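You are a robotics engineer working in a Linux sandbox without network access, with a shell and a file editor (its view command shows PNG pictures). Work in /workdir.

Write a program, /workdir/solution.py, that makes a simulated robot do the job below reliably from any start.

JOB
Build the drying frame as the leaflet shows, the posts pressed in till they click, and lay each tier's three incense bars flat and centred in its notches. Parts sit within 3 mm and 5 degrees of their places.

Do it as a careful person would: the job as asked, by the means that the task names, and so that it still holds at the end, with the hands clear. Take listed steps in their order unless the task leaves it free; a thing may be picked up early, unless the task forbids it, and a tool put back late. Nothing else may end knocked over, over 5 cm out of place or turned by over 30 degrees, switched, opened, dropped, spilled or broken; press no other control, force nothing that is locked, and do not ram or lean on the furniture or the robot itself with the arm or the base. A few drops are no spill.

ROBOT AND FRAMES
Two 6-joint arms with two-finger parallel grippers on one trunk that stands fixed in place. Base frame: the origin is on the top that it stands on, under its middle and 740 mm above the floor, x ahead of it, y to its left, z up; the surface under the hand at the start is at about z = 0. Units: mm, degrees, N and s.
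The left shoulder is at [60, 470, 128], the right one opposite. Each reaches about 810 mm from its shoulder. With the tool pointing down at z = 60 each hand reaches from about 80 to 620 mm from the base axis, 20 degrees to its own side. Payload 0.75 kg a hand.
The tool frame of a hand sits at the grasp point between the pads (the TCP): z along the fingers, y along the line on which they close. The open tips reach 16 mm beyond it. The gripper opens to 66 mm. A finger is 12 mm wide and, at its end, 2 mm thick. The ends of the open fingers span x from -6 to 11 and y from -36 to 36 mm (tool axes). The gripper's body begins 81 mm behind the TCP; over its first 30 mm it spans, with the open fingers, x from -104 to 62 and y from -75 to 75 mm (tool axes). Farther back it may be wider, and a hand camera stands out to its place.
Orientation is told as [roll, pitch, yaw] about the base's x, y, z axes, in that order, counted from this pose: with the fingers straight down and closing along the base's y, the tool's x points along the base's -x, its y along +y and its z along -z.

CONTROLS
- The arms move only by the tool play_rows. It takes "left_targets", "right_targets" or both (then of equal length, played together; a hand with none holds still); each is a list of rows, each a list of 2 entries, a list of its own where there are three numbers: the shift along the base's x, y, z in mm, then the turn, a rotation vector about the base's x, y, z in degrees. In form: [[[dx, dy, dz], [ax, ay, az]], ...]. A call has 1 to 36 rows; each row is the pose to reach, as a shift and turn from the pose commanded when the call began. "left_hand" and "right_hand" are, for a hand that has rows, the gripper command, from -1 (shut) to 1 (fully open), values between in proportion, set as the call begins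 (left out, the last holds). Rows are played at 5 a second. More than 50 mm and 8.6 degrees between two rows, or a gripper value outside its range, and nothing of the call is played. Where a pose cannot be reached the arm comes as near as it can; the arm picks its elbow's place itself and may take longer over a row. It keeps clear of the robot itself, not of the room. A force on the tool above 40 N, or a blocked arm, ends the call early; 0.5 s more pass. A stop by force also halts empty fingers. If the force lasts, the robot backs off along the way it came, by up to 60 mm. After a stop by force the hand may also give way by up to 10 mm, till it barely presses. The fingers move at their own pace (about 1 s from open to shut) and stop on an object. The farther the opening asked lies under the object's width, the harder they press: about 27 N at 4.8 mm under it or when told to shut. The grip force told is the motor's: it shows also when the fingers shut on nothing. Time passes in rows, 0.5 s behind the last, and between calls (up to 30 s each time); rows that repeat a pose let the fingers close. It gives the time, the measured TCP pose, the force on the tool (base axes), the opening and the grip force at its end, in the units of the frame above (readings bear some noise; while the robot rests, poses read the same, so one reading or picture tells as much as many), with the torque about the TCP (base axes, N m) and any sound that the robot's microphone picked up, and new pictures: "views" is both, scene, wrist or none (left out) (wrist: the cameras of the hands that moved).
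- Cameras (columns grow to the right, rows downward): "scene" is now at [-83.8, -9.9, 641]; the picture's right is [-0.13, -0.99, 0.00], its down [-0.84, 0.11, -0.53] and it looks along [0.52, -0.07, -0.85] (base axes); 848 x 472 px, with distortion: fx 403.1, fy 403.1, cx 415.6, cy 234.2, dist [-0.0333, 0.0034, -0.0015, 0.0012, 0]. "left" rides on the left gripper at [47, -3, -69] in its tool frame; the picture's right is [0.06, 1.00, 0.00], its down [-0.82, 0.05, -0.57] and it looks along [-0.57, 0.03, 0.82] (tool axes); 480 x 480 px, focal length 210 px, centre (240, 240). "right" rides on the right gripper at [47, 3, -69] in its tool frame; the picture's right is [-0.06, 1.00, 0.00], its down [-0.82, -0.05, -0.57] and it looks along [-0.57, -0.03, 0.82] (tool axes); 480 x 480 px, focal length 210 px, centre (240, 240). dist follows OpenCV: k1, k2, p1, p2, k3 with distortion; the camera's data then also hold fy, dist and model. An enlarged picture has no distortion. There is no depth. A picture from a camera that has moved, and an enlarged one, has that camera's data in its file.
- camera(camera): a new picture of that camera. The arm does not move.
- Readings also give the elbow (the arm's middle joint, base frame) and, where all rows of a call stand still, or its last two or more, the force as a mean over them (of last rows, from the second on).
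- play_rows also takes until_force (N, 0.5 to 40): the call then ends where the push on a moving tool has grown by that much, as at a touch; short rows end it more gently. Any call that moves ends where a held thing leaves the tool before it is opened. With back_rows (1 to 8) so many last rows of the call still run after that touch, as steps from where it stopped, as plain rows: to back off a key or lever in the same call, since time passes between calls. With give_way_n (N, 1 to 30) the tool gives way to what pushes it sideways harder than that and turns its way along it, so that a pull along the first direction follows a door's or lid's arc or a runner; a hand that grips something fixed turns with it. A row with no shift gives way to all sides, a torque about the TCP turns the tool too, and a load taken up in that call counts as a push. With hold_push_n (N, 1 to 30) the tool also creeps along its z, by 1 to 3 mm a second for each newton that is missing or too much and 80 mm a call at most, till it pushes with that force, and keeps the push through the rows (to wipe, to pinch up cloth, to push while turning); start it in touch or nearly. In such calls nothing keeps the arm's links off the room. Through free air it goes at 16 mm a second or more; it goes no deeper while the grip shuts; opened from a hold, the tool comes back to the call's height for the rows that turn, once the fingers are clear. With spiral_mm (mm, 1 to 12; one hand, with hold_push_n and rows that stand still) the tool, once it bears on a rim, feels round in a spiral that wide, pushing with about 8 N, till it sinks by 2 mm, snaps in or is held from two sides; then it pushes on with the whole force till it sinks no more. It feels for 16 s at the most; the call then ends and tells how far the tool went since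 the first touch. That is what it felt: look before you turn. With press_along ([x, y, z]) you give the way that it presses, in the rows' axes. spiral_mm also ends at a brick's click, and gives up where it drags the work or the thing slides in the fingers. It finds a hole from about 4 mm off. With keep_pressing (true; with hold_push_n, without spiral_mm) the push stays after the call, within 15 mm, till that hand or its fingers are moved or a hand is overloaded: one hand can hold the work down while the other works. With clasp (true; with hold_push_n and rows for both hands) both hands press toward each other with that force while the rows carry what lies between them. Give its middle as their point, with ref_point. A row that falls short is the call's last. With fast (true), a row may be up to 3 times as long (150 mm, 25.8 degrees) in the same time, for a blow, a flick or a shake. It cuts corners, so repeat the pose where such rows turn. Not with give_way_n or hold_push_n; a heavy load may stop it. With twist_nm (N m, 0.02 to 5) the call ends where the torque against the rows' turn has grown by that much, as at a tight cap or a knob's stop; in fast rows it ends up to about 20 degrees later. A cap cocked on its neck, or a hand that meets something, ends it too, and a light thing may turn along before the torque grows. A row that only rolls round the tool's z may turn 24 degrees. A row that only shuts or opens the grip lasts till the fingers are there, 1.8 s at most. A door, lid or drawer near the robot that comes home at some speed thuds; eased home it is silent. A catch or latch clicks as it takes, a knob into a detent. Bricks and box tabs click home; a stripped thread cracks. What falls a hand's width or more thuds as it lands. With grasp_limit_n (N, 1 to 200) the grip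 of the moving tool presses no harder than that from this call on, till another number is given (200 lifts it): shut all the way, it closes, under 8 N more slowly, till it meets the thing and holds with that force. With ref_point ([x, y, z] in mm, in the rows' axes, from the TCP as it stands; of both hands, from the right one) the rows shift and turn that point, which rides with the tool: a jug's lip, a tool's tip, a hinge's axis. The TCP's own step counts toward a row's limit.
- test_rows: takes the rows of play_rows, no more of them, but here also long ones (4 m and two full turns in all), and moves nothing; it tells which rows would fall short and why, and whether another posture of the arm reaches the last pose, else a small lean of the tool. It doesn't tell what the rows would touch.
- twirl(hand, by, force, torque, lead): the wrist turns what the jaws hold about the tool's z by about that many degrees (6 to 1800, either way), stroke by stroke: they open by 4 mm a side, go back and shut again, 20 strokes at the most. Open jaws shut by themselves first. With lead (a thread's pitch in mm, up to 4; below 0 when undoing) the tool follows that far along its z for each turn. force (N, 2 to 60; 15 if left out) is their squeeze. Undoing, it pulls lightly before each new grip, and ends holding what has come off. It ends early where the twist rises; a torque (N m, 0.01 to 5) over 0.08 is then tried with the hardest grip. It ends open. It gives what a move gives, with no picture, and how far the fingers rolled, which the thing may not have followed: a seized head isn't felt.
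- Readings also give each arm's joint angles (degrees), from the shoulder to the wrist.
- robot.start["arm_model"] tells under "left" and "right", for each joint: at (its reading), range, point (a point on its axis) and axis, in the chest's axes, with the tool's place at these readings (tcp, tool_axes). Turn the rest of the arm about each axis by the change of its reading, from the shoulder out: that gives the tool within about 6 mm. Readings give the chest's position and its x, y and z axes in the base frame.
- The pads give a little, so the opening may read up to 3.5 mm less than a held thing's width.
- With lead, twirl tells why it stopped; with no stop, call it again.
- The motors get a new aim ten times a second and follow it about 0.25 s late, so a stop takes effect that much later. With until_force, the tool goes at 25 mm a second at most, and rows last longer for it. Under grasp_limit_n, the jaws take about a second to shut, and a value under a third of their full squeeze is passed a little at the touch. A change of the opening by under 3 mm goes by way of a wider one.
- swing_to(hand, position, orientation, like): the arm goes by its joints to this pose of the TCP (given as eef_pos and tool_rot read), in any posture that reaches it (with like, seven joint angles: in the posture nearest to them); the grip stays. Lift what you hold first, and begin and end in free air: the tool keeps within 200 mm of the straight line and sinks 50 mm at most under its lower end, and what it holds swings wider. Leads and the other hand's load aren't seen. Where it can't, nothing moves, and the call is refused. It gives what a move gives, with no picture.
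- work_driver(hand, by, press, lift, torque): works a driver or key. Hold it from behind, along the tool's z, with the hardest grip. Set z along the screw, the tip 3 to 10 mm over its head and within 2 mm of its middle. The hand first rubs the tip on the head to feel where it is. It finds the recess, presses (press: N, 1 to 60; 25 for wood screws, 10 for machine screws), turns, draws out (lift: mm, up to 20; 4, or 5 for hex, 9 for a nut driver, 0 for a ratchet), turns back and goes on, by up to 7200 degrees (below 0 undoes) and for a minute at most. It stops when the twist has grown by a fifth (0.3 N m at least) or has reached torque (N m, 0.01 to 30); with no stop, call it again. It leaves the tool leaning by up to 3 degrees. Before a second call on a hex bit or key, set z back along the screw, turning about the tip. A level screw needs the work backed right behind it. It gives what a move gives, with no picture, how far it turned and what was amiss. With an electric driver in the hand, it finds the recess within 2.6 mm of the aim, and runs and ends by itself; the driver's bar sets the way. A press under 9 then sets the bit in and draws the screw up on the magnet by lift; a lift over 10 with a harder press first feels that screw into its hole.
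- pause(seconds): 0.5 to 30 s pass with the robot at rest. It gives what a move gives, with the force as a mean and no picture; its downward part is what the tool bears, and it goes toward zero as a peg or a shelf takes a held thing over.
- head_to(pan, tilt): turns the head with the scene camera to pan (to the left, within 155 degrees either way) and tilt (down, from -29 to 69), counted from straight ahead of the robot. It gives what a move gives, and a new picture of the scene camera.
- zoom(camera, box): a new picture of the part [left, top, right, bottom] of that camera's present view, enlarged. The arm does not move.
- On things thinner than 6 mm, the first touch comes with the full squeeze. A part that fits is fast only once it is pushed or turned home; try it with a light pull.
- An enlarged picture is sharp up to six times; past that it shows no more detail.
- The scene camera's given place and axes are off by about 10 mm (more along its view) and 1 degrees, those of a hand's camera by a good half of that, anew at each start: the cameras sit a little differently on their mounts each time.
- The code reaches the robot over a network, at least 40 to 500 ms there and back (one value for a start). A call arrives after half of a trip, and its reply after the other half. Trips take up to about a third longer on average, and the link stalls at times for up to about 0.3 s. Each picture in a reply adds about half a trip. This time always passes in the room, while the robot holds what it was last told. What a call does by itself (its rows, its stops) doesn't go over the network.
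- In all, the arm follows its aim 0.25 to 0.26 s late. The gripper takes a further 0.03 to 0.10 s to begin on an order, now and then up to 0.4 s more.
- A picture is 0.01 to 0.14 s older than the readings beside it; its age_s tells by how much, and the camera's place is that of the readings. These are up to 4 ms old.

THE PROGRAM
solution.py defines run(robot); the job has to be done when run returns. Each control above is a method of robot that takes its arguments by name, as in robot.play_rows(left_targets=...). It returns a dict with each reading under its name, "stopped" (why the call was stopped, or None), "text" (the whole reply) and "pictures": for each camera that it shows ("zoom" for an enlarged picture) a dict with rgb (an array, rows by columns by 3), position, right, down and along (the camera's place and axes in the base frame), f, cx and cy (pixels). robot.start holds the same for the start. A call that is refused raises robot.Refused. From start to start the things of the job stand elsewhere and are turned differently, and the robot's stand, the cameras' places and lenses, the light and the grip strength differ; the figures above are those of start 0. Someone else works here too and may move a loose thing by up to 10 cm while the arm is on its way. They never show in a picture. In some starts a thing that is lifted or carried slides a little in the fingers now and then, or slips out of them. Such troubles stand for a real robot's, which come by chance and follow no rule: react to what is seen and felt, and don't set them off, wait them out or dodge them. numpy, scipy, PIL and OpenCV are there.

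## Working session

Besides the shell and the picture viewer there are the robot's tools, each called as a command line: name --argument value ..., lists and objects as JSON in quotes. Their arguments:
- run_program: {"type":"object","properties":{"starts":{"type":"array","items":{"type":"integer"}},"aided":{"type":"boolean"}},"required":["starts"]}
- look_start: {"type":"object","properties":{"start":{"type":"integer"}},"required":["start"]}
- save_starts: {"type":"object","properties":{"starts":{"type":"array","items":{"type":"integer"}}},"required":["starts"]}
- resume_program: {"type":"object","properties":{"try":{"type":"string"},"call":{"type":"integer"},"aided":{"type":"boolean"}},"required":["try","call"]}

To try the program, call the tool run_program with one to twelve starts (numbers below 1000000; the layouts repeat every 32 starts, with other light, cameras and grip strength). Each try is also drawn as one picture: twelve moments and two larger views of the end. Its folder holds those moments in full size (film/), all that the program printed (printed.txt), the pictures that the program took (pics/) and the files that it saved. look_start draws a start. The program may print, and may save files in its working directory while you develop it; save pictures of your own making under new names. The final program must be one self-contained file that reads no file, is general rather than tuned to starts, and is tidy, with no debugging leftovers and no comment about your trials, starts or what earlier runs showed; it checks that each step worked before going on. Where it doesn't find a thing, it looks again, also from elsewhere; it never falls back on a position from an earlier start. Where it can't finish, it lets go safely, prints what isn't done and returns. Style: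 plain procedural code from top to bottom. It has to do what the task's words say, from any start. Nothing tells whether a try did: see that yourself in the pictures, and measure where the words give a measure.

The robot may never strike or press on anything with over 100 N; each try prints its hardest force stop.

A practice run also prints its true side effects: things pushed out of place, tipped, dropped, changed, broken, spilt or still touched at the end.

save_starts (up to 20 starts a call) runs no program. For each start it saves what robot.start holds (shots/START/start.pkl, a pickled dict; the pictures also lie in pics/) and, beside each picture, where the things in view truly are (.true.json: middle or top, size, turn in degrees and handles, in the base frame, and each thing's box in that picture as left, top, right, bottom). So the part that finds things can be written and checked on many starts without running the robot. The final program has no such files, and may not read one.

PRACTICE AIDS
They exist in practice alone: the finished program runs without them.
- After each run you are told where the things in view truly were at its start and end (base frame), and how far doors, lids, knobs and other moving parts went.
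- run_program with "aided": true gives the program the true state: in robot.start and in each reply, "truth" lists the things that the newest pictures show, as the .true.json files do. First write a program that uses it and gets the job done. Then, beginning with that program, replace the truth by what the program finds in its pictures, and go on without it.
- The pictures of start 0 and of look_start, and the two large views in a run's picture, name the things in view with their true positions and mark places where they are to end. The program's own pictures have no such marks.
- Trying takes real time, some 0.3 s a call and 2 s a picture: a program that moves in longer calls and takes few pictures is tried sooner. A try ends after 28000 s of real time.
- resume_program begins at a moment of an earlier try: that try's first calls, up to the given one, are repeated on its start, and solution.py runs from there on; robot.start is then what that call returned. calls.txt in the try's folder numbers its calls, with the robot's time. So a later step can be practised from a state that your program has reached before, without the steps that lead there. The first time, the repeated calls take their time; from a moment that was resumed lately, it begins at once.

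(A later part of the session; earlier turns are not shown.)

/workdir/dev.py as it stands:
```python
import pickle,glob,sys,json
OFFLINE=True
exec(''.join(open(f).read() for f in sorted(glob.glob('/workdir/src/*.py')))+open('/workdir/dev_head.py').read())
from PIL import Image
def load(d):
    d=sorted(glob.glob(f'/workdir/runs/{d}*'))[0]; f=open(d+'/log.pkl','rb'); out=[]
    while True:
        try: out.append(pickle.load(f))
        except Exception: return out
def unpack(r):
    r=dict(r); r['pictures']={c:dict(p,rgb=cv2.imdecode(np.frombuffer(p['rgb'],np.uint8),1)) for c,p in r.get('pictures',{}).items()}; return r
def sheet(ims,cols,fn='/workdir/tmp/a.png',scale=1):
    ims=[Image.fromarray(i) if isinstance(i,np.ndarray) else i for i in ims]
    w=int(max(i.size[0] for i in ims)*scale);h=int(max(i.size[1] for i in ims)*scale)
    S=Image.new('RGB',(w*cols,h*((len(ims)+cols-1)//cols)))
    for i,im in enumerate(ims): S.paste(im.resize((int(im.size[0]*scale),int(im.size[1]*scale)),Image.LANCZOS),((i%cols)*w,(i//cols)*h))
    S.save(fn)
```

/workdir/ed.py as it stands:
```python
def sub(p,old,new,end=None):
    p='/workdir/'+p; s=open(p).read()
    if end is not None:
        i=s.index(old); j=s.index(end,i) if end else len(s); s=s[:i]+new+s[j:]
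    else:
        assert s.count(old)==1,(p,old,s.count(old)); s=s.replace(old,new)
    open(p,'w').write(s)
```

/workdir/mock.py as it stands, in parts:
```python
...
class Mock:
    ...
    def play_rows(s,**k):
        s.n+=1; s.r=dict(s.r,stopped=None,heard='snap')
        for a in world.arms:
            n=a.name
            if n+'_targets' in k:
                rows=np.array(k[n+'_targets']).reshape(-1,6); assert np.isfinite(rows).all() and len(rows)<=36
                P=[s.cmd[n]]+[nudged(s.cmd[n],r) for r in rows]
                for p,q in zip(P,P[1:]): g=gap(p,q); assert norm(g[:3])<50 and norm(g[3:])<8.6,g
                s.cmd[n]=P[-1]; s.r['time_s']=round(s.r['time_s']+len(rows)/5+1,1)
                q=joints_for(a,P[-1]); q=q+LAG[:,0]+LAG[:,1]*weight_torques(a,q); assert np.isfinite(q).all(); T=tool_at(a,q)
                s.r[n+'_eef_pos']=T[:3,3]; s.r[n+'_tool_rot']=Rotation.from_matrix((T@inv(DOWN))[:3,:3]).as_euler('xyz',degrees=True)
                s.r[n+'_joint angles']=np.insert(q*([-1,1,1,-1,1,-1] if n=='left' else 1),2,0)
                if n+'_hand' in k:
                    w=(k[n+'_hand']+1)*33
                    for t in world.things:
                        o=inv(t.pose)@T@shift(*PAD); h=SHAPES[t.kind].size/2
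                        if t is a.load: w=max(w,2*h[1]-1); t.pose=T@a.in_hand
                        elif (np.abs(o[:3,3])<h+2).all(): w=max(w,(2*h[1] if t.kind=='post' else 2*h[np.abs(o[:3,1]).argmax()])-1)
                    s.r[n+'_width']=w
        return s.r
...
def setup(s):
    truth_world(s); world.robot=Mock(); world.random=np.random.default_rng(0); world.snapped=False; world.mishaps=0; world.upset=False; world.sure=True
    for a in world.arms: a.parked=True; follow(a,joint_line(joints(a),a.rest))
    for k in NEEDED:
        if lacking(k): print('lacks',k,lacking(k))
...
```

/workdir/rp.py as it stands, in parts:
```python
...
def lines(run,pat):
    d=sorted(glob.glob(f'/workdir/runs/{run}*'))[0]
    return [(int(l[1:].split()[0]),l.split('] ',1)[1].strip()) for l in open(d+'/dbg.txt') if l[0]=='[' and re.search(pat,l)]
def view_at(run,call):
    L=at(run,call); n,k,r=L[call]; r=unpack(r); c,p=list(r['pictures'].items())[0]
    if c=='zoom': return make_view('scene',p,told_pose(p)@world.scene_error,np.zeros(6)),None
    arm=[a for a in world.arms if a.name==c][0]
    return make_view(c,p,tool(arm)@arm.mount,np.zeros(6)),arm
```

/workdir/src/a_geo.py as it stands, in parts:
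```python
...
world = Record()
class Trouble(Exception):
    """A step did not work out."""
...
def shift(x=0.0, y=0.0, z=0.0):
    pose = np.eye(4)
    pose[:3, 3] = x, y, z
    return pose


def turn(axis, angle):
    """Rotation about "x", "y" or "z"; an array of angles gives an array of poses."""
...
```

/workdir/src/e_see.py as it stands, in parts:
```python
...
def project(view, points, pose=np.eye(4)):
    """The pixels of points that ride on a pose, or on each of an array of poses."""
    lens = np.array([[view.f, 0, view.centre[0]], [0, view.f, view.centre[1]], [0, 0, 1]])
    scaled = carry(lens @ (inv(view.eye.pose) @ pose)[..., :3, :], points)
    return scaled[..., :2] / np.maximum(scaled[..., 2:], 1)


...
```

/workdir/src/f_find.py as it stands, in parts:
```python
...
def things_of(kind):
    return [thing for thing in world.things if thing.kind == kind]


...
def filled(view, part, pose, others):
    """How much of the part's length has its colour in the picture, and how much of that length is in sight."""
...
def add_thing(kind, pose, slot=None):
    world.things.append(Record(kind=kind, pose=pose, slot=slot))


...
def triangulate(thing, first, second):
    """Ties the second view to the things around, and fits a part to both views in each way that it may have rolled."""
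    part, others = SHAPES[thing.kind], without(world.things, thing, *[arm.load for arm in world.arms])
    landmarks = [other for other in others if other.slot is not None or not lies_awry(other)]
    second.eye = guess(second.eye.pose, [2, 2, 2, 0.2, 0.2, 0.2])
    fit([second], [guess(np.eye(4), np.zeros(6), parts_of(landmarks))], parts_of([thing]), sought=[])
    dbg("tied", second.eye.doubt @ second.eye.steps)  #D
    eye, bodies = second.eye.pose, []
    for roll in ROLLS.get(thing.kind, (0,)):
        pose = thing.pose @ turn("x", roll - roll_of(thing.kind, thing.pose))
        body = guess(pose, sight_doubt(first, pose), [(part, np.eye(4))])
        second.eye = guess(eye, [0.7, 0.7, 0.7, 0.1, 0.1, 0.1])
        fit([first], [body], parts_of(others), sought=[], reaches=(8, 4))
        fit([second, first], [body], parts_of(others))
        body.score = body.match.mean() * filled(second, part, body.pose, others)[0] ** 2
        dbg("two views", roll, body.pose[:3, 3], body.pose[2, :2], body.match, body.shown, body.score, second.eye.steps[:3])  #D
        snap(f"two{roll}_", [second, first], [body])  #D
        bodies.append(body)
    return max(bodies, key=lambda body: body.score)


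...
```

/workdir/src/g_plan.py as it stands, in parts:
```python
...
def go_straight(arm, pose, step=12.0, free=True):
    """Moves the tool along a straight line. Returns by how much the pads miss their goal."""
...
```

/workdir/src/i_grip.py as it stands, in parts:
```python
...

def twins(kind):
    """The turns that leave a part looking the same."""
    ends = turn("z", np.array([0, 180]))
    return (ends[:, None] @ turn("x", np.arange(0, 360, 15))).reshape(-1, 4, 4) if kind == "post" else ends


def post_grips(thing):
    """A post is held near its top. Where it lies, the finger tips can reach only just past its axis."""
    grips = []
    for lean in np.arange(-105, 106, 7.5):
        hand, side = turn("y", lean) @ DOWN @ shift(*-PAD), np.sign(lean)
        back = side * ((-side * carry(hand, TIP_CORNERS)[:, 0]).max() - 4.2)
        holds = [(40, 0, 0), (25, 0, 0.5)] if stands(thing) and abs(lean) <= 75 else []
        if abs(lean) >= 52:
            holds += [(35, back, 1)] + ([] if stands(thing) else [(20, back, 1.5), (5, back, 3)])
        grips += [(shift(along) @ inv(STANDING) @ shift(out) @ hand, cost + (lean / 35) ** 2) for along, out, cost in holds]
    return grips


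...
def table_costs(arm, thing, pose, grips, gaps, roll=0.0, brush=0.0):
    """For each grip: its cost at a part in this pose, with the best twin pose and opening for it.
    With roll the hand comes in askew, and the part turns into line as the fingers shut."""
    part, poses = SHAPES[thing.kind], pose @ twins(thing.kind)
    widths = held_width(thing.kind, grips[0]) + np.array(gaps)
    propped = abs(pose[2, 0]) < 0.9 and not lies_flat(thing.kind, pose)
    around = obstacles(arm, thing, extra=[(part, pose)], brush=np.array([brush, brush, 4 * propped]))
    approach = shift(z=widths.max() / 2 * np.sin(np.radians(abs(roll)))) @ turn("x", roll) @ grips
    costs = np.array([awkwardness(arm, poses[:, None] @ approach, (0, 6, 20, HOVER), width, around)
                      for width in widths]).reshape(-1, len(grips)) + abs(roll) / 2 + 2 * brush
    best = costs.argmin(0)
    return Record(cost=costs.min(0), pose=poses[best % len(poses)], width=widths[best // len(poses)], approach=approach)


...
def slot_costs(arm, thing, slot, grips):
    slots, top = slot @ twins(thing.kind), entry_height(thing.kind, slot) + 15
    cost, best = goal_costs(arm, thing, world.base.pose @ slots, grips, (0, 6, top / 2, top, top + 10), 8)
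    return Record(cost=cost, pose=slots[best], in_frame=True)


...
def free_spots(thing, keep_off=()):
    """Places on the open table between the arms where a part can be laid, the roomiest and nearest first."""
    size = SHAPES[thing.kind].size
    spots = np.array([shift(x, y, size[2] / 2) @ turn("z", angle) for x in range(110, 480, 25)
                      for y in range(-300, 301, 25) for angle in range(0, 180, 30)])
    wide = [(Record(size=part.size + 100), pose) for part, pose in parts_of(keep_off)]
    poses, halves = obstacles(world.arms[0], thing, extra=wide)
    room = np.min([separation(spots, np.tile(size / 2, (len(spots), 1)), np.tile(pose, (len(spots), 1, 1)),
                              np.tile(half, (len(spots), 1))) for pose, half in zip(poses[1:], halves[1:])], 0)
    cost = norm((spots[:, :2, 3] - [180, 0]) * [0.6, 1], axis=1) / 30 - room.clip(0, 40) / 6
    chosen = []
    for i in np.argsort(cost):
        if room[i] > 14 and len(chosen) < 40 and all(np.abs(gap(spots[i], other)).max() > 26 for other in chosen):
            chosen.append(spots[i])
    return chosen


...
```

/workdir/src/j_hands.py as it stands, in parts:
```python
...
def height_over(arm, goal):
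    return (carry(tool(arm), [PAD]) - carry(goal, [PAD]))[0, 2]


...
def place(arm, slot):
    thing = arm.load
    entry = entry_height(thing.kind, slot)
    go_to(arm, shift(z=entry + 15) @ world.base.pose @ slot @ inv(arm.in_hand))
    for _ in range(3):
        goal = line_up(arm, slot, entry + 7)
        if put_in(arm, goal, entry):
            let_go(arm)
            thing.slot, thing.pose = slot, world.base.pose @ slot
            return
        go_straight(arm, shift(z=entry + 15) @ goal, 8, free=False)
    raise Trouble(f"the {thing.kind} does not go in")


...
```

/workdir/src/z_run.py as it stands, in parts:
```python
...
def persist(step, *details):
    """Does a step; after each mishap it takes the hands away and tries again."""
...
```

```bash
cd /workdir; grep -v "\] eye\|\] settle\|\] place \|\] seat \|\] frame\|\] load\|('holder" runs/020_start5/dbg.txt | sed -n '/INJECT/,$p' | cut -c1-210 | head -90
```

```text
[85 242.5] INJECT post [ 357.57 -118.95   92.29] [ 1.  0. -0.]
[89 247.3] MISHAP the post has slipped out
[93 255.5] find frame 1 [-0.   -0.18  0.    0.    0.   -0.07] [0.99]
[95 255.5] placed post [ 0.26 -0.06  0.09  0.   -0.02  0.01] [0.85] [78.] 0.85 0.92
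[95 255.5] plan post right 0.87 [ 357.61 -119.63   66.97] [48.64  0.   -9.03] [-0.87  0.    0.5 ] 36.00 True [-63. -60.  52.]
[99 275.4] look post [-0.51 -0.65 -0.03  0.05 -0.05 -0.  ] [0.71] [28.] 0.71 0.92
[101 280.4] down [-0.13 -0.96 -0.91]
[103 282.8] shut 10.80 31.30 [-0.15 -0.91 -0.72 -0.17  0.01 -0.19]
[105 288.3] INJECT post [ 367.18 -118.1   102.18] [ 1.   -0.01 -0.03]
[109 292.9] MISHAP the post has slipped out
[113 301.9] find frame 1 [ 0.07 -0.28  0.    0.    0.   -0.02] [0.98]
[118 324.0] tied [-0.72 -0.9   0.6  -0.13 -0.12 -0.13]
[118 324.0] two views 0 [ 288.22 -128.79   17.94] [0.24 0.07] [0.97 0.98] [97. 98.] 0.97 [-0.07  0.39  0.45]
[119 324.0] placed post [ 0.3  -0.06  0.11  0.   -0.01  0.  ] [0.87] [78.] 0.87 0.92
[119 324.0] plan post right 4.89 [ 288.22 -128.79   17.94] [ 39.53   0.   -14.58] [-0.61  0.    0.79] 36.00 True [-63. -60.  52.]
[123 339.2] look post [-2.05 -0.32 -0.31 -0.02  0.16  0.09] [1.] [97.] 1.00 1.00
[125 344.3] down [-0.44 -0.47  0.02]
[127 346.7] shut 10.60 31.00 [-0.13  0.03 -0.09  0.06 -0.02 -0.08]
[131 355.6] aim frame [-0.63  0.21  0.2   0.13  0.18  0.17] [0.84 0.9 ] [135. 168.] held [ 0.67 -0.19 -1.01  0.05 -0.73 -0.3 ] [0.56 0.79] [16. 89.]
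[134 359.9] aim frame [-0.48  0.1  -0.13  0.02  0.11  0.11] [0.91 0.89] [138. 169.] held [ 1.21  0.1  -2.17 -0.03  1.28  0.15] [0.88 0.86] [17. 87.]
[138 368.8] entered [0.07 0.23 0.02] [0.5, 2.0, -0.7]
[139 370.8] seated [-0.12  0.59  1.22] [-0.5, 2.3, 3.6] False
[140 372.6] press 3 [-0.17  0.66 -0.04 -0.39 -0.29  0.2 ] [-0.7, 1.9, 7.3] False
[141 374.4] press 5 [-0.42  0.63 -0.15 -0.42 -0.36  0.21] [-0.9, -0.9, 8.4] False
[142 376.2] press 7 [-0.42  0.63 -0.24 -0.43 -0.35  0.21] [0.5, 1.2, 11.4] False
[143 381.0] press 10 [ 0.4   1.   -0.44 -0.39 -0.38  0.63] [0.5, 3.2, 14.8] False
[144 385.8] press 13 [ 0.29  0.62 -0.57 -0.43 -0.21  0.36] [-0.2, -1.3, 14.8] False
[145 390.6] press 16 [ 0.48  0.83 -0.87 -0.42 -0.23  0.4 ] [-0.5, -0.3, 18.9] False
[149 395.9] aim frame [-1.03  0.04  0.74  0.05  0.18  0.11] [0.84 0.9 ] [130. 168.] held [ 0.53  0.07 -0.07 -0.01 -0.16 -0.47] [0.82 0.9 ] [17. 86.]
[152 400.2] aim frame [-1.25  0.14  0.59  0.01  0.17  0.11] [0.9 0.9] [134. 166.] held [ 0.04  0.   -0.04 -0.04 -0.12  0.03] [0.88 0.94] [17. 81.]
[153 404.6] entered [0.29 0.13 0.04] [-0.1, 0.3, 0.0]
[154 406.6] seated [0.28 0.14 0.51] [0.1, 2.1, 1.9] False
[155 408.4] press 3 [ 0.39  0.1  -0.7   0.09 -0.17  0.03] [-0.7, -1.0, 5.8] False
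[156 410.2] press 5 [ 0.36 -0.09 -0.88 -0.09 -0.26 -0.  ] [-1.0, -0.2, 6.9] False
[157 412.0] press 7 [ 0.34  0.11 -0.88 -0.09 -0.26  0.06] [-0.3, -0.6, 9.0] False
[158 416.8] press 10 [ 0.84  0.98 -1.18 -0.58 -0.24  0.51] [-0.1, 2.1, 13.9] False
[159 421.6] press 13 [ 0.78  0.66 -1.37 -0.52 -0.15  0.36] [0.3, 1.4, 16.8] False
[160 426.5] press 16 [ 0.81  0.51 -1.6  -0.49 -0.17  0.34] [-1.2, 1.1, 19.5] False
[164 431.7] aim frame [-1.2   0.16  0.57  0.02  0.17  0.09] [0.85 0.92] [131. 165.] held [ 0.19 -0.07  0.03 -0.04 -0.36  0.18] [0.71 0.99] [17. 87.]
[167 435.9] aim frame [-1.17  0.55  0.4   0.06  0.12  0.09] [0.88 0.89] [134. 169.] held [ 0.14  0.01 -0.05 -0.01  0.08  0.07] [0.88 0.93] [17. 84.]
[168 440.3] entered [ 0.37  0.19 -1.72] [0.2, 1.2, -0.6]
[169 442.1] seated [ 0.42 -0.3   0.94] [-0.2, -0.5, 0.5] False
[170 443.9] press 3 [ 0.54 -0.12 -0.4  -0.23 -0.13 -0.07] [-0.5, -0.9, 5.5] False
[171 445.7] press 5 [ 0.63 -0.12 -0.49 -0.23 -0.13 -0.07] [-1.0, 1.7, 8.8] False
[172 447.5] press 7 [ 0.45  0.01 -0.6  -0.34 -0.29  0.12] [-0.8, 2.2, 11.4] False
[173 452.3] press 10 [ 0.66  0.48 -0.88 -0.54 -0.21  0.32] [-0.7, 0.4, 13.7] False
[174 457.1] press 13 [ 0.56  0.15 -1.18 -0.34 -0.26  0.45] [-1.6, -1.0, 15.2] False
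[175 462.0] press 16 [ 1.04  0.8  -1.42 -0.68 -0.1   0.45] [0.3, 1.7, 18.6] False
[177 466.4] MISHAP the post does not go in
[181 475.5] find frame 1 [ 0.05 -0.24  0.    0.    0.   -0.05] [1.]
[182 475.5] placed post [ 0.28 -0.05  0.1  -0.   -0.01  0.  ] [0.85] [78.] 0.85 0.92
[185 487.1] aim frame [-1.05  0.46  0.6   0.06  0.12  0.12] [0.84 0.9 ] [132. 166.] held [ 0.5  -0.02 -0.02 -0.02 -0.08  0.19] [0.88 0.8 ] [17. 88.]
[188 491.9] aim frame [-1.14  0.55  0.4   0.03  0.12  0.09] [0.88 0.92] [134. 165.] held [-0.26  0.    0.04 -0.05 -0.17  0.03] [0.94 0.96] [17. 85.]
[189 496.4] entered [ 0.78 -0.05  0.13] [0.6, 1.0, 0.0]
[190 498.4] seated [0.17 0.53 0.65] [-0.8, 1.6, 3.6] False
[191 500.2] press 3 [ 0.26  0.65 -0.7  -0.48 -0.45  0.33] [-1.1, -0.6, 7.8] False
[192 502.0] press 5 [ 0.02  0.52 -0.79 -0.46 -0.44  0.22] [-0.2, -1.0, 6.8] False
[193 503.8] press 7 [ 0.12  0.45 -0.8  -0.43 -0.41  0.2 ] [-0.9, -0.3, 9.6] False
[194 508.6] press 10 [ 1.03  0.34 -1.   -0.53 -0.13  0.58] [-1.1, 1.1, 13.5] False
[195 513.4] press 13 [ 1.1   0.42 -1.3  -0.57 -0.2   0.48] [0.1, 1.3, 16.7] False
[196 518.2] press 16 [ 1.28  0.56 -1.49 -0.58 -0.09  0.38] [-1.7, 1.4, 19.7] False
[200 523.5] aim frame [-0.99  0.59  0.63  0.07  0.07  0.02] [0.85 0.88] [127. 169.] held [ 0.6   0.01 -0.06 -0.01 -0.36 -0.14] [0.83 0.8 ] [18. 90.]
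[203 528.0] aim frame [-1.06  0.58  0.63  0.05  0.01  0.04] [0.89 0.91] [134. 166.] held [-0.36 -0.    0.11 -0.06 -0.   -0.04] [0.84 0.86] [19. 87.]
[204 532.4] entered [ 0.54 -0.26  0.61] [-0.2, 2.1, 0.4]
[205 534.5] seated [ 0.41  0.08 -0.  ] [-1.4, 1.8, 3.3] False
[206 536.2] press 3 [ 0.39  0.18 -1.27 -0.36 -0.19  0.1 ] [-0.3, 0.8, 7.4] False
[207 538.0] press 5 [ 0.42  0.18 -1.38 -0.41 -0.25  0.22] [-0.6, 1.0, 9.0] False
[208 539.9] press 7 [ 0.42  0.18 -1.48 -0.41 -0.25  0.22] [-1.5, -1.3, 10.0] False
[209 544.7] press 10 [ 0.71  0.46 -1.54 -0.43 -0.21  0.34] [-0.1, 1.7, 13.8] False
[210 549.5] press 13 [ 1.04  0.46 -1.81 -0.44 -0.21  0.17] [-0.9, 1.2, 16.9] False
[211 554.3] press 16 [ 0.89  0.05 -2.01 -0.58 -0.06  0.14] [-0.2, 1.5, 18.8] False
[215 559.5] aim frame [-0.99  0.34  0.49  0.04  0.09  0.08] [0.84 0.9 ] [130. 165.] held [ 0.63 -0.05 -0.   -0.05 -0.39  0.33] [0.84 0.97] [19. 87.]
[218 564.1] aim frame [-0.96  0.24  0.21  0.05  0.07  0.04] [0.9  0.91] [136. 164.] held [ 0.01  0.01  0.   -0.03  0.06  0.11] [0.89 0.92] [19. 88.]
[219 568.4] entered [0.18 0.21 0.02] [1.0, -0.9, -0.2]
[220 570.4] seated [0.43 0.14 0.72] [-0.3, 0.9, 1.0] False
[221 572.2] press 3 [ 0.45  0.29 -0.54 -0.23 -0.1   0.09] [-0.3, -0.8, 6.6] False
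[222 574.0] press 5 [ 0.14  0.27 -0.71 -0.35 -0.28  0.2 ] [-0.8, -0.9, 6.9] False
[223 575.8] press 7 [ 0.16  0.29 -0.84 -0.36 -0.28  0.19] [-1.0, -1.2, 9.5] False
[224 580.6] press 10 [ 0.54  0.72 -1.24 -0.48 -0.17  0.31] [-0.8, 1.3, 14.5] False
[225 585.5] press 13 [ 0.74  0.76 -1.44 -0.48 -0.2   0.38] [-1.0, 1.5, 17.2] False
[226 590.5] press 16 [ 0.98  0.92 -1.74 -0.54 -0.08  0.53] [-0.1, -1.1, 18.1] False
[228 595.0] MISHAP the post does not go in
[232 604.2] find frame 1 [ 0.04 -0.25  0.    0.    0.   -0.05] [0.99]
[233 604.2] placed post [ 0.28 -0.06  0.1  -0.   -0.   -0.01] [0.91] [78.] 0.91 0.92
[236 615.6] aim frame [-1.11  0.27  0.44  0.06  0.11  0.06] [0.87 0.86] [129. 166.] held [ 0.33  0.01 -0.2  -0.02 -0.44 -0.21] [0.9  0.88] [20. 89.]
[239 619.9] aim frame [-0.89  0.09  0.48  0.03  0.05  0.08] [0.94 0.91] [139. 163.] held [-0.19  0.05  0.1  -0.03 -0.01 -0.05] [0.9 0.9] [20. 88.]
[240 624.0] entered [0.05 0.19 0.33] [0.6, 1.5, 0.2]
[241 626.0] seated [0.24 0.3  0.34] [1.1, 1.3, 1.8] False
[242 627.8] press 3 [ 0.3   0.35 -0.86 -0.04 -0.05  0.2 ] [0.3, 0.0, 4.7] False
[243 629.6] press 5 [ 0.2   0.3  -1.06 -0.07 -0.16  0.28] [-0.5, -1.0, 6.9] False
```

```bash
cd /workdir && cat > t47.py <<'EOF'
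exec(open('rp.py').read())
ims=[]
for run in ['020_start0','020_start1','020_start2','020_start3','020_start5']:
    L=load(run)
    ls=lines(run,r'two views|\] plan post|SOUND snap|not go in|INJECT post')
    print(run); 
    for c,l in ls: print('   ',c,l[:110])
    for c,l in ls:
        if l.startswith('two views') and len(ims)<9 and c<400:
            z=max(i for i in range(c) if L[i][0]=='zoom'); v,_=view_at(run,z)
            p=np.array(l.split('[')[1].split(']')[0].split(),float); u=project(v,p[None])[0]; r=int(62*v.f/norm(p-v.eye.pose[:3,3]))
            im=cv2.getRectSubPix(v.rgb,(2*r,2*r),tuple(map(float,u))); ims.append(cv2.resize(im,(480,480),interpolation=cv2.INTER_CUBIC))
sheet(ims,3)
EOF
python3 t47.py | uniq -s 8 | cut -c1-130 | grep -v "not go in" | head -90
```

```text
020_start0
    54 plan post left 1.99 [408.51 298.99  62.96] [ 46.01   0.   -10.96] [-0.71  0.    0.71] 36.00 True [ 63. -60.  5
    66 INJECT post [538.32 171.52 154.33] [ 0.68 -0.4  -0.61]
    79 two views 0 [509.17 118.35   5.89] [ 0.   -0.12] [0.97 0.95] [98. 80.] 0.96 [ 0.36 -0.02  0.22]
    79 plan post left 5.76 [509.07 118.33   6.  ] [ 24.53   0.   -14.58] [-0.61  0.    0.79] 36.00 True [ 63. -60.  5
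    225 plan post left 5.32 [135. 100.   6.] [ 39.53   0.   -14.58] [-0.61  0.    0.79] 36.00 True [ 63. -60.  52.]
    412 plan post right 0.54 [135. 100.  54.] [50.69  0.   -6.49] [-0.97  0.    0.26] 36.00 True [ 63. -60.  52.]
    423 INJECT post [390.56  33.06 126.47] [ 0.9  -0.28 -0.34]
    436 two views 0 [397.79 -23.17  31.12] [-0.01  0.15] [0.97 0.76] [97. 98.] 0.86 [-0.22 -0.43  0.17]
    436 plan post right 5.03 [397.79 -23.17  31.12] [ 39.53   0.   -14.58] [-0.61  0.    0.79] 36.00 True [ 63. -60.  
    609 plan post right 0.88 [135. 100.  54.] [50.69  0.   -6.49] [-0.97  0.    0.26] 36.00 True [ 63. -60.  52.]
020_start1
    54 plan post left 2.18 [503.87 263.02  62.91] [ 46.01   0.   -10.96] [-0.71  0.    0.71] 36.00 True [ 63. -60.  5
    66 INJECT post [509.49 291.52 136.37] [ 0.77  0.2  -0.61]
    79 two views 0 [512.83 237.31  30.01] [0.01 0.05] [1. 1.] [95. 91.] 1.00 [-0.31 -0.91 -0.12]
    79 plan post left 4.90 [512.83 237.31  30.01] [ 39.53   0.   -14.58] [-0.61  0.    0.79] 36.00 True [ 63. -60.  5
    90 INJECT post [525.96 185.97  86.85] [ 0.28 -0.04 -0.96]
    103 two views 0 [533.02 211.64   6.51] [ 0.01 -0.02] [1.   0.91] [92. 80.] 0.96 [-0.25 -0.81 -0.26]
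    103 plan post left 12.08 [533.52 211.8    6.  ] [26.49  0.   12.29] [-0.26  0.   -0.97] 26.00 True [ 63. -60.  52.
    124 SOUND snap
    130 plan post left 1.64 [457.68 261.98  62.93] [48.64  0.   -9.03] [-0.87  0.    0.5 ] 36.00 True [-63. -60.  52.]
    149 SOUND snap
    155 plan post left 1.54 [411.36 261.06  62.95] [ 47.39   0.   -10.08] [-0.79  0.    0.61] 36.00 True [63. 60. 52.]
    173 SOUND snap
    179 plan post left 1.01 [365.25 260.3   62.97] [51.44  0.   -5.04] [-0.99  0.    0.13] 36.00 True [-63.  60.  52.]
    200 SOUND snap
    229 two views 0 [ 437.37 -278.43   29.9 ] [ 0.23 -0.15] [0.35 0.79] [170. 169.] 0.57 [ 0.48 -0.31 -0.25]
    229 two views 90 [ 437.01 -278.05   31.75] [0.23 0.97] [0.82 0.73] [157. 150.] 0.77 [0.66 0.52 0.71]
    229 two views -90 [ 438.2  -279.67   28.34] [ 0.21 -0.97] [0.49 0.32] [168. 170.] 0.41 [0.09 0.14 0.25]
    229 two views 180 [ 441.63 -281.69   23.3 ] [ 0.23 -0.02] [0.46 0.43] [114. 145.] 0.28 [-0.29  0.26  0.28]
    253 two views 0 [ 284.99 -147.6    14.77] [-0.    0.13] [0.32 0.65] [170. 169.] 0.48 [-0.19  0.17  0.06]
    253 two views 90 [ 287.63 -148.46   10.82] [-0.  1.] [0.94 0.79] [161. 152.] 0.87 [ 0.3  -0.93 -0.45]
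    253 two views -90 [ 287.29 -149.07   11.33] [-0. -1.] [0.54 0.51] [156. 162.] 0.53 [ 0.28 -0.21 -0.25]
    253 two views 180 [ 285.11 -146.91   14.65] [-0.   -0.13] [0.53 0.51] [141. 150.] 0.52 [-0.23 -0.24  0.09]
    275 two views 0 [ 249.79 -151.99   13.54] [-0.   -0.01] [0.98 0.83] [168. 170.] 0.90 [ 0.02 -0.4  -0.07]
    275 two views 90 [ 251.91 -151.75   10.09] [0.03 0.97] [0.35 0.64] [164. 165.] 0.49 [-0.14 -0.7   0.06]
    275 two views -90 [ 249.04 -150.43   14.84] [ 0.05 -0.96] [0.39 0.46] [153. 166.] 0.43 [ 0.05 -0.72 -0.37]
    275 two views 180 [ 249.81 -152.75   13.54] [0.   0.01] [0.81 0.5 ] [144. 147.] 0.65 [ 0.38  0.2  -0.12]
    326 two views 0 [436.01 176.16  35.24] [-0.26  0.29] [0.92 0.95] [150. 154.] 0.86 [-0.38 -0.11  0.45]
    326 two views 90 [433.34 175.73  38.29] [-0.26  0.96] [0.46 0.91] [166. 139.] 0.69 [ 0.06 -0.65 -0.27]
    326 two views -90 [432.18 174.99  39.75] [-0.26 -0.95] [0.49 0.54] [156. 164.] 0.52 [-0.36  0.02  0.43]
    326 two views 180 [438.07 176.24  33.95] [-0.25 -0.19] [0.75 0.5 ] [110. 149.] 0.62 [-0.08 -0.16  0.34]
    376 two views 0 [322.31 109.03  19.21] [-0.16  0.22] [1.   0.97] [121. 119.] 0.98 [ 0.41 -0.39  0.25]
    376 two views 90 [323.15 109.07  18.04] [-0.13  0.99] [0.56 0.94] [117. 114.] 0.75 [ 0.3  -0.07  0.  ]
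    399 two views 0 [361.86  63.28   7.49] [ 0.02 -0.26] [0.87 0.12] [ 83. 122.] 0.41 [ 0.33 -0.01  0.22]
    399 two views 90 [361.58  63.31   7.42] [0.01 1.  ] [0.93 0.99] [ 91. 122.] 0.80 [ 0.08 -0.01 -0.11]
    425 two views 0 [115.19  25.96   5.62] [ 0.   -0.02] [0.77 0.79] [122. 122.] 0.78 [-0.12  0.17  0.48]
    425 two views 90 [115.6   25.52   4.65] [0.01 0.95] [0.48 0.75] [122. 122.] 0.61 [0.17 0.06 0.01]
020_start2
    54 plan post left 1.90 [413.27 293.1   62.94] [ 47.39   0.   -10.08] [-0.79  0.    0.61] 36.00 True [ 63. -60.  5
    71 SOUND snap
    78 plan post left 0.51 [366.95 289.95  62.95] [49.75  0.   -7.83] [-0.92  0.    0.38] 36.00 True [-63. -60.  52.]
    98 SOUND snap
    104 plan post left 0.51 [274.83 283.1   62.98] [49.75  0.   -7.83] [-0.92  0.    0.38] 36.00 True [63. 60. 52.]
    126 SOUND snap
    132 plan post left 0.42 [320.69 286.79  62.96] [50.69  0.   -6.49] [-0.97  0.    0.26] 36.00 True [-63.  60.  52.]
    143 INJECT post [307.86 293.52 137.37] [ 0.91 -0.28  0.3 ]
    156 two views 0 [312.54 216.87  15.64] [0.19 0.05] [1.   0.88] [92. 89.] 0.94 [0.06 0.03 0.11]
    157 plan post left 6.70 [312.54 216.87  15.64] [ 22.97   0.   -14.66] [-0.5   0.    0.87] 36.00 True [-63.  60.  5
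    334 plan post left 1.56 [110.   0.  54.] [49.75  0.   -7.83] [-0.92  0.    0.38] 36.00 True [-63.  60.  52.]
    519 plan post right 1.54 [110.   0.  54.] [50.69  0.   -6.49] [-0.97  0.    0.26] 36.00 True [-63.  60.  52.]
    606 plan post right 1.32 [110.   0.  54.] [49.75  0.   -7.83] [-0.92  0.    0.38] 36.00 True [-63.  60.  52.]
    616 INJECT post [202.42  57.63  98.15] [ 0.87  0.07 -0.49]
    629 two views 0 [208.57 -30.49   5.91] [0.  0.1] [0.96 0.88] [96. 96.] 0.92 [-0.92 -0.48 -0.49]
    630 plan post right 31.63 [208.53 -30.48   6.  ] [40.04  0.   12.19] [-0.13  0.   -0.99] 20.00 True [-63.  60.  52
    665 SOUND snap
    695 two views 0 [443.67 151.6   10.38] [ 0.  -0.2] [0.8  0.57] [171. 162.] 0.68 [-0.32  0.08  0.73]
    695 two views 90 [443.95 151.26  11.2 ] [0.01 1.  ] [1.  0.9] [150. 151.] 0.95 [-0.26 -0.01  0.66]
    695 two views -90 [443.68 151.17  11.54] [ 0.01 -1.  ] [0.54 0.72] [170. 168.] 0.63 [-0.51 -0.07  0.96]
    695 two views 180 [444.35 151.41  10.72] [0.   0.22] [0.54 0.67] [147. 143.] 0.60 [-0.07  0.22  0.57]
    719 two views 0 [ 98.61 150.51  12.83] [ 0.   -0.01] [0.97 0.86] [170. 171.] 0.92 [-0.1  -0.58 -0.2 ]
    719 two views 90 [ 98.24 150.89  13.31] [-0.    0.97] [0.58 0.15] [142. 156.] 0.37 [ 0.27 -0.08  0.36]
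    719 two views -90 [ 98.23 150.45  13.14] [ 0.   -0.97] [0.71 0.17] [154. 168.] 0.40 [ 0.67 -1.18  0.57]
    719 two views 180 [ 98.73 149.67  12.41] [-0.    0.01] [0.74 0.56] [144. 144.] 0.65 [-0.53 -0.68 -0.24]
    767 two views 0 [ 445.41 -155.62   28.8 ] [0.18 0.11] [0.99 0.98] [151. 178.] 0.83 [ 0.25 -0.37  0.13]
    767 two views 90 [ 442.45 -154.89   32.53] [0.18 0.97] [0.53 0.83] [153. 150.] 0.63 [ 0.38 -0.2   0.39]
    767 two views -90 [ 442.01 -154.87   32.94] [ 0.18 -0.97] [0.5  0.57] [154. 178.] 0.49 [-0.   -0.39  0.4 ]
    767 two views 180 [ 445.63 -156.43   28.35] [ 0.19 -0.09] [0.88 0.47] [121. 150.] 0.62 [0.33 0.23 0.08]
    817 two views 0 [212.4  139.42  13.11] [0.11 0.04] [0.72 0.89] [122. 122.] 0.80 [ 0.53  0.56 -0.23]
    817 two views 90 [210.36 139.72  12.94] [0.07 0.98] [0.6  0.78] [117. 120.] 0.69 [-0.16  0.45  0.4 ]
    864 two views 0 [285.3    2.69  13.4 ] [-0.09  0.07] [0.99 0.72] [116. 122.] 0.86 [-0.23 -0.44 -0.47]
    864 two views 90 [284.48   2.86  15.07] [-0.09  0.9 ] [0.95 0.69] [119. 122.] 0.82 [-0.39  0.37  0.36]
    868 two views 0 [ 285.15 -133.74    5.35] [-0.   -0.07] [0.53 0.77] [124.  61.] 0.19 [0.12 0.11 0.04]
    868 two views 90 [ 284.41 -135.57    5.12] [-0.02  1.  ] [0.44 0.35] [124.  60.] 0.12 [0.07 0.06 0.05]
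    874 two views 0 [252.17  46.17   7.12] [0.04 0.01] [0.31 0.64] [91. 36.] 0.07 [-0.05  0.01 -0.05]
    874 two views 90 [240.79  34.85  31.04] [-0.15  0.98] [0.42 0.4 ] [124.  55.] 0.10 [-0.02  0.15  0.19]
    879 two views 0 [525.96  49.02  86.14] [-0.52  0.05] [0.03 0.07] [112. 112.] 0.00 [0.02 0.03 0.01]
    879 two views 90 [525.61  48.65  86.67] [-0.57  0.82] [0.02 0.05] [113. 110.] 0.00 [-0.01 -0.02 -0.01]
    885 two views 0 [271.89 -58.99   4.59] [ 0.   -0.03] [0.94 0.96] [104. 103.] 0.86 [ 0.06 -0.52 -1.12]
    885 two views 90 [271.84 -58.92   8.13] [0.   0.98] [0.95 0.95] [105. 103.] 0.86 [ 0.16 -0.1  -0.08]
```

View /workdir/tmp/a.png

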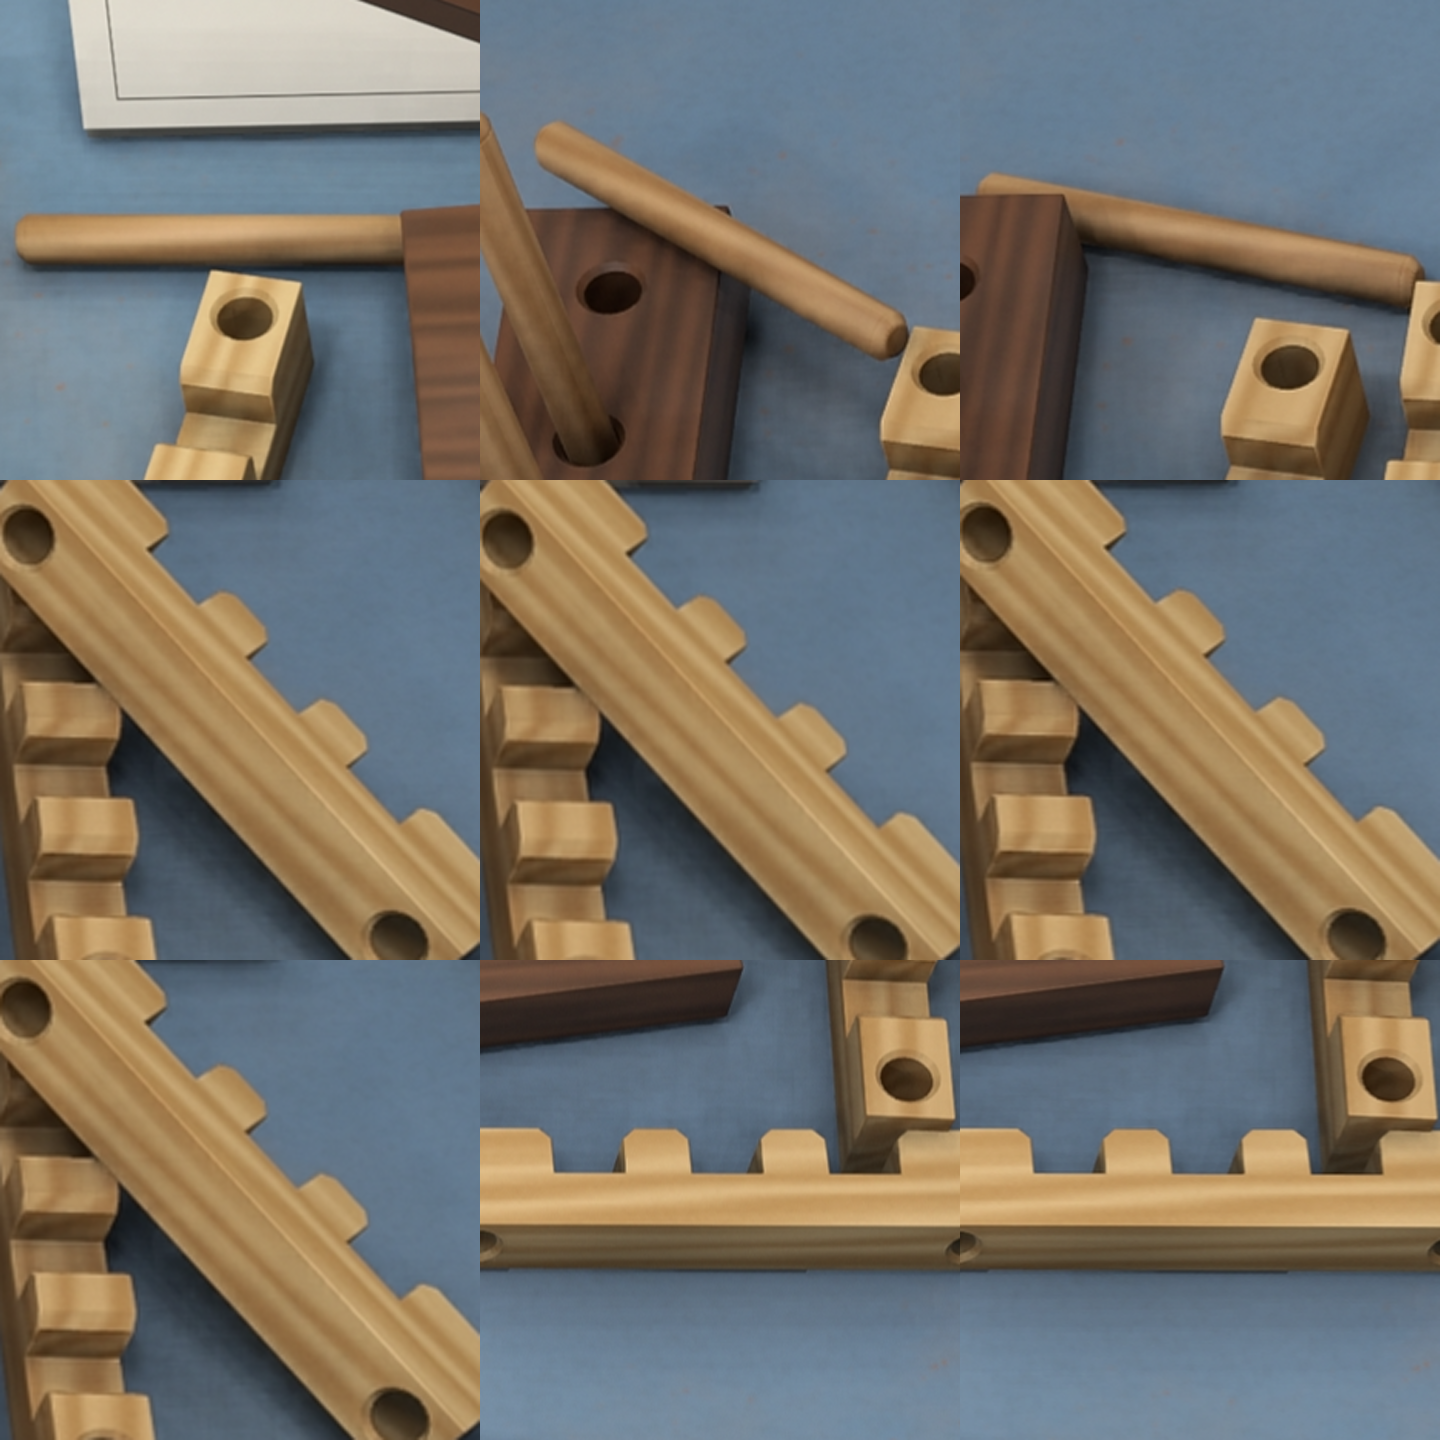

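```bash
cd /workdir && grep -n "twins(" src/*.py && python3 - <<'EOF'
from ed import sub
sub('src/i_grip.py','def twins(kind):','''def twins(thing):
    """The turns of a part that make no difference. The ends of a post look alike, but only its foot clicks."""
    ends = turn("z", np.array([0] if thing.foot_known else [0, 180]))
    rolls = turn("x", np.arange(0, 360, 15 if thing.kind == "post" else 360))
    return (ends[:, None] @ rolls).reshape(-1, 4, 4)


''','def post_grips')
sub('src/i_grip.py','pose @ twins(thing.kind)','pose @ twins(thing)')
sub('src/i_grip.py','slot @ twins(thing.kind)','slot @ twins(thing)')
sub('src/i_grip.py','for angle in range(0, 180, 30)])','for angle in range(0, 360 if thing.foot_known else 180, 30)])')
sub('src/f_find.py','Record(kind=kind, pose=pose, slot=slot))','Record(kind=kind, pose=pose, slot=slot, foot_known=pose[2, 0] > 0.9))')
sub('src/f_find.py','''filled(second, part, body.pose, others)[0] ** 2
''','''filled(second, part, body.pose, others)[0] ** 2 + 0.03 * (roll == 0)
''')
sub('src/j_hands.py','''        go_straight(arm, shift(z=entry + 15) @ goal, 8, free=False)
    raise''','''        seated = height_over(arm, goal) < 3
        go_straight(arm, shift(z=entry + 15) @ goal, 8, free=False)
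        if seated and thing.kind == "post" and not thing.foot_known:
            arm.in_hand, thing.foot_known = arm.in_hand @ turn("z", 180), True
            raise Trouble("the post does not click with this end down")
    raise''')
EOF
cat > mock3.py <<'EOF'
exec(open('mock.py').read().split("if __name__=='__main__':\n    for s in map(int,sys.argv[1:]):\n        setup")[0])
_ph=press_home
def press_home(arm,goal):
    if not arm.load.foot_known: return False
    return _ph(arm,goal)
for s in map(int,sys.argv[1:]):
    setup(s); t=time.time(); rng=np.random.default_rng(s)
    for p in things_of('post')[:3]: p.foot_known=False; p.pose=free_spots(p)[rng.integers(30)]
    p.pose=world.base.pose@shift(0,0,18)@turn('z',rng.uniform(0,180))
    persist(fill,'post',0); print(s,'calls',world.robot.n,'cpu',time.time()-t)
EOF
python3 mock3.py 0 5 2>&1 | cut -c1-160
```

```text
src/i_grip.py:28:def twins(kind):
src/i_grip.py:89:    part, poses = SHAPES[thing.kind], pose @ twins(thing.kind)
src/i_grip.py:118:    slots, top = slot @ twins(thing.kind), entry_height(thing.kind, slot) + 15
[0 8.2] plan post right 4.74 [423. -32.  30.] [ 39.53   0.   -14.58] [-0.61  0.    0.79] 36.00 True [ 63. -60.  52.]
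Mishap: the post does not click with this end down
[0 44.2] MISHAP the post does not click with this end down
[0 55.0] plan post right 6.46 [ 110. -150.    6.] [ 37.97   0.   -14.66] [-0.5   0.    0.87] 36.00 True [ 63. -60.  52.]
Mishap: the post does not click with this end down
[0 91.2] MISHAP the post does not click with this end down
[0 102.0] plan post right 7.62 [110. -75.   6.] [ 21.36   0.   -14.41] [-0.38  0.    0.92] 36.00 True [ 63. -60.  52.]
Mishap: the post does not click with this end down
[0 141.6] MISHAP the post does not click with this end down
[0 150.8] plan post left 3.47 [405.78 295.24  63.  ] [ 46.01   0.   -10.96] [-0.71  0.    0.71] 36.00 True [ 63. -60.  52.]
Mishap: no post is in sight
[0 210.0] MISHAP no post is in sight
Mishap: no post is in sight
[0 210.0] MISHAP no post is in sight
Mishap: no post is in sight
[0 210.0] MISHAP no post is in sight
Mishap: no post is in sight
[0 210.0] MISHAP no post is in sight
Mishap: no post is in sight
[0 210.0] MISHAP no post is in sight
Mishap: no post is in sight
[0 210.0] MISHAP no post is in sight
Mishap: no post is in sight
[0 210.0] MISHAP no post is in sight
Mishap: no post is in sight
[0 210.0] MISHAP no post is in sight
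Traceback (most recent call last):
  File "/workdir/mock3.py", line 10, in <module>
    persist(fill,'post',0); print(s,'calls',world.robot.n,'cpu',time.time()-t)
    ~~~~~~~^^^^^^^^^^^^^^^
  File "<string>", line 1981, in persist
Trouble: too many mishaps
```

```bash
cd /workdir && python3 - <<'EOF'
from ed import sub
sub('mock.py',"                if n+'_hand' in k:\n","                if a.load: a.load.pose=T@a.in_hand\n                if n+'_hand' in k:\n")
EOF
python3 mock3.py 0 5 2>&1 | grep -v "^Mishap" | cut -c1-160 | head -40
```

```text
[0 8.2] plan post right 4.74 [423. -32.  30.] [ 39.53   0.   -14.58] [-0.61  0.    0.79] 36.00 True [ 63. -60.  52.]
[0 44.2] MISHAP the post does not click with this end down
[0 78.4] plan post right 6.46 [ 110. -150.    6.] [ 37.97   0.   -14.66] [-0.5   0.    0.87] 36.00 True [ 63. -60.  52.]
[0 114.6] MISHAP the post does not click with this end down
[0 144.8] plan post left 7.24 [285. -25.   6.] [ 22.97   0.   -14.66] [-0.5   0.    0.87] 36.00 True [ 63. -60.  52.]
[0 194.0] plan post right 7.35 [110. -75.   6.] [ 37.97   0.   -14.66] [-0.5   0.    0.87] 26.00 True [-63. -60.  52.]
[0 230.2] MISHAP the post does not click with this end down
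[0 260.6] plan post left 11.22 [110.   0.   6.] [ 37.97   0.   -14.66] [-0.5   0.    0.87] 26.00 True [-63. -60.  52.]
[0 310.0] plan post left 5.58 [135. 100.   6.] [ 39.53   0.   -14.58] [-0.61  0.    0.79] 36.00 True [63. 60. 52.]
[0 355.4] plan post left 1.26 [405.78 295.24  63.  ] [49.75  0.   -7.83] [-0.92  0.    0.38] 36.00 True [-63.  60.  52.]
0 calls 131 cpu 27.981218814849854
[0 8.0] plan post right 4.74 [420. -52.  30.] [ 39.53   0.   -14.58] [-0.61  0.    0.79] 36.00 True [ 63. -60.  52.]
[0 42.8] MISHAP the post does not click with this end down
[0 74.6] plan post left 5.45 [235. 225.   6.] [ 39.53   0.   -14.58] [-0.61  0.    0.79] 36.00 True [ 63. -60.  52.]
[0 113.2] MISHAP the post does not click with this end down
[0 144.4] plan post right 10.22 [ 135. -125.    6.] [ 37.97   0.   -14.66] [-0.5   0.    0.87] 36.00 True [ 63. -60.  52.]
[0 191.4] plan post right 6.25 [ 235. -125.    6.] [ 22.97   0.   -14.66] [-0.5   0.    0.87] 36.00 True [-63. -60.  52.]
[0 227.4] MISHAP the post does not click with this end down
[0 257.2] plan post left 8.04 [ 135. -125.    6.] [ 37.97   0.   -14.66] [-0.5   0.    0.87] 36.00 True [-63. -60.  52.]
[0 305.0] plan post left 9.17 [110.  25.   6.] [ 39.53   0.   -14.58] [-0.61  0.    0.79] 36.00 True [63. 60. 52.]
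[0 359.2] plan post left 0.45 [447.41 295.39  63.  ] [50.69  0.   -6.49] [-0.97  0.    0.26] 36.00 True [-63.  60.  52.]
5 calls 133 cpu 26.043952226638794
```

```bash
cd /workdir && cat t40.py; head -c 600 truth18.py; time python3 t40.py | tail -32
```

```text
exec(open('rp.py').read()); exec(open('truth18.py').read())
E={c:[] for c in TIERS}
for s,(b,rails,bars) in T18.items():
    run=f'018_start{s}'; mid=(np.mean(rails,0)*3+b[:2])/4; R=turn('z',b[2]+90)[:2,:2]
    tr=(np.array(bars)-mid)@R
    for tier,col in enumerate(TIERS):
        call=lines(run,'placed '+col)[-1][0]
        view,_=view_at(run,call)
        locate=guess(world.base.pose,[3,3,0,0,0,1],frame_parts()); fit([view],[locate],parts_of(laid_bars())); move_frame(locate.pose)
        for slot in slots_of(col,tier):
            pose=world.base.pose@slot; t=tr[3*tier:3*tier+3]; t=t[np.argmin(np.abs(t[:,0]-slot[0,3]))]-slot[:2,3]
            others=[x for x in frame_things() if norm(x.pose[:3,3]-pose[:3,3])>3]
            r=[]
            for d in (0,-2,2,-4,4,-8,8):
                P=pose@shift(d)
                body=test_place(view,col,P,level_doubt(P,5,1.5,.2,.2),others); r.append(six_of(inv(pose)@body.pose)[0]-t[1])
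            E[col].append(r)
            if np.abs(r).max()>1.1: print(s,col,'true %.1f'%t[1],np.round(r,1),body.score)
    del _cache[run]
for c in E: print(c,np.mean(E[c],0),np.std(E[c],0))
T18={6:((421,-48,-81),[(412,11),(430,-107),(412,10),(430,-107),(430,-107),(412,10)],[(421,-48),(387,-53),(455,-44),(453,-43),(422,-49),(388,-53),(387,-54),(422,-52),(454,-43)]),
7:((380,-57,-88),[(377,2),(381,-117),(378,2),(381,-117),(378,2),(382,-117)],[(346,-59),(379,-58),(413,-56),(345,-58),(379,-58),(414,-56),(380,-56),(347,-58),(413,-55)]),
8:((412,-46,-90),[(412,-106),(412,-105),(412,14),(412,14),(413,14),(413,-105)],[(413,-46),(447,-45),(380,-47),(411,-46),(379,-45),(447,-46),(412,-46),(447,-46),(379,-46)]),
10:((406,-25,-93),[(404,-85),(409,35),(410,34),(404,-85),(410,34),(404,-85)],[(6 red true 0.5 [-1.4 -1.4 -1.4 -1.5 -1.4 -1.5  7.5] 0.7787626835245882
6 yellow true 0.0 [-1.  -8.3 -8.2 -8.3 -8.2 -8.3 -8.1] 0.7797759433962266
green [-0.01 -0.26  0.08 -0.36  0.14 -0.43  0.19] [0.37 0.4  0.39 0.39 0.4  0.35 0.43]
red [-0.18 -0.2  -0.17 -0.21 -0.17 -0.23  0.28] [0.41 0.41 0.4  0.41 0.4  0.42 1.65]
yellow [-0.05 -0.42 -0.37 -0.47 -0.32 -0.63 -0.14] [0.47 1.8  1.8  1.8  1.81 1.76 1.83]
real	1m33.623s
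user	2m42.451s
sys	0m0.987s
```

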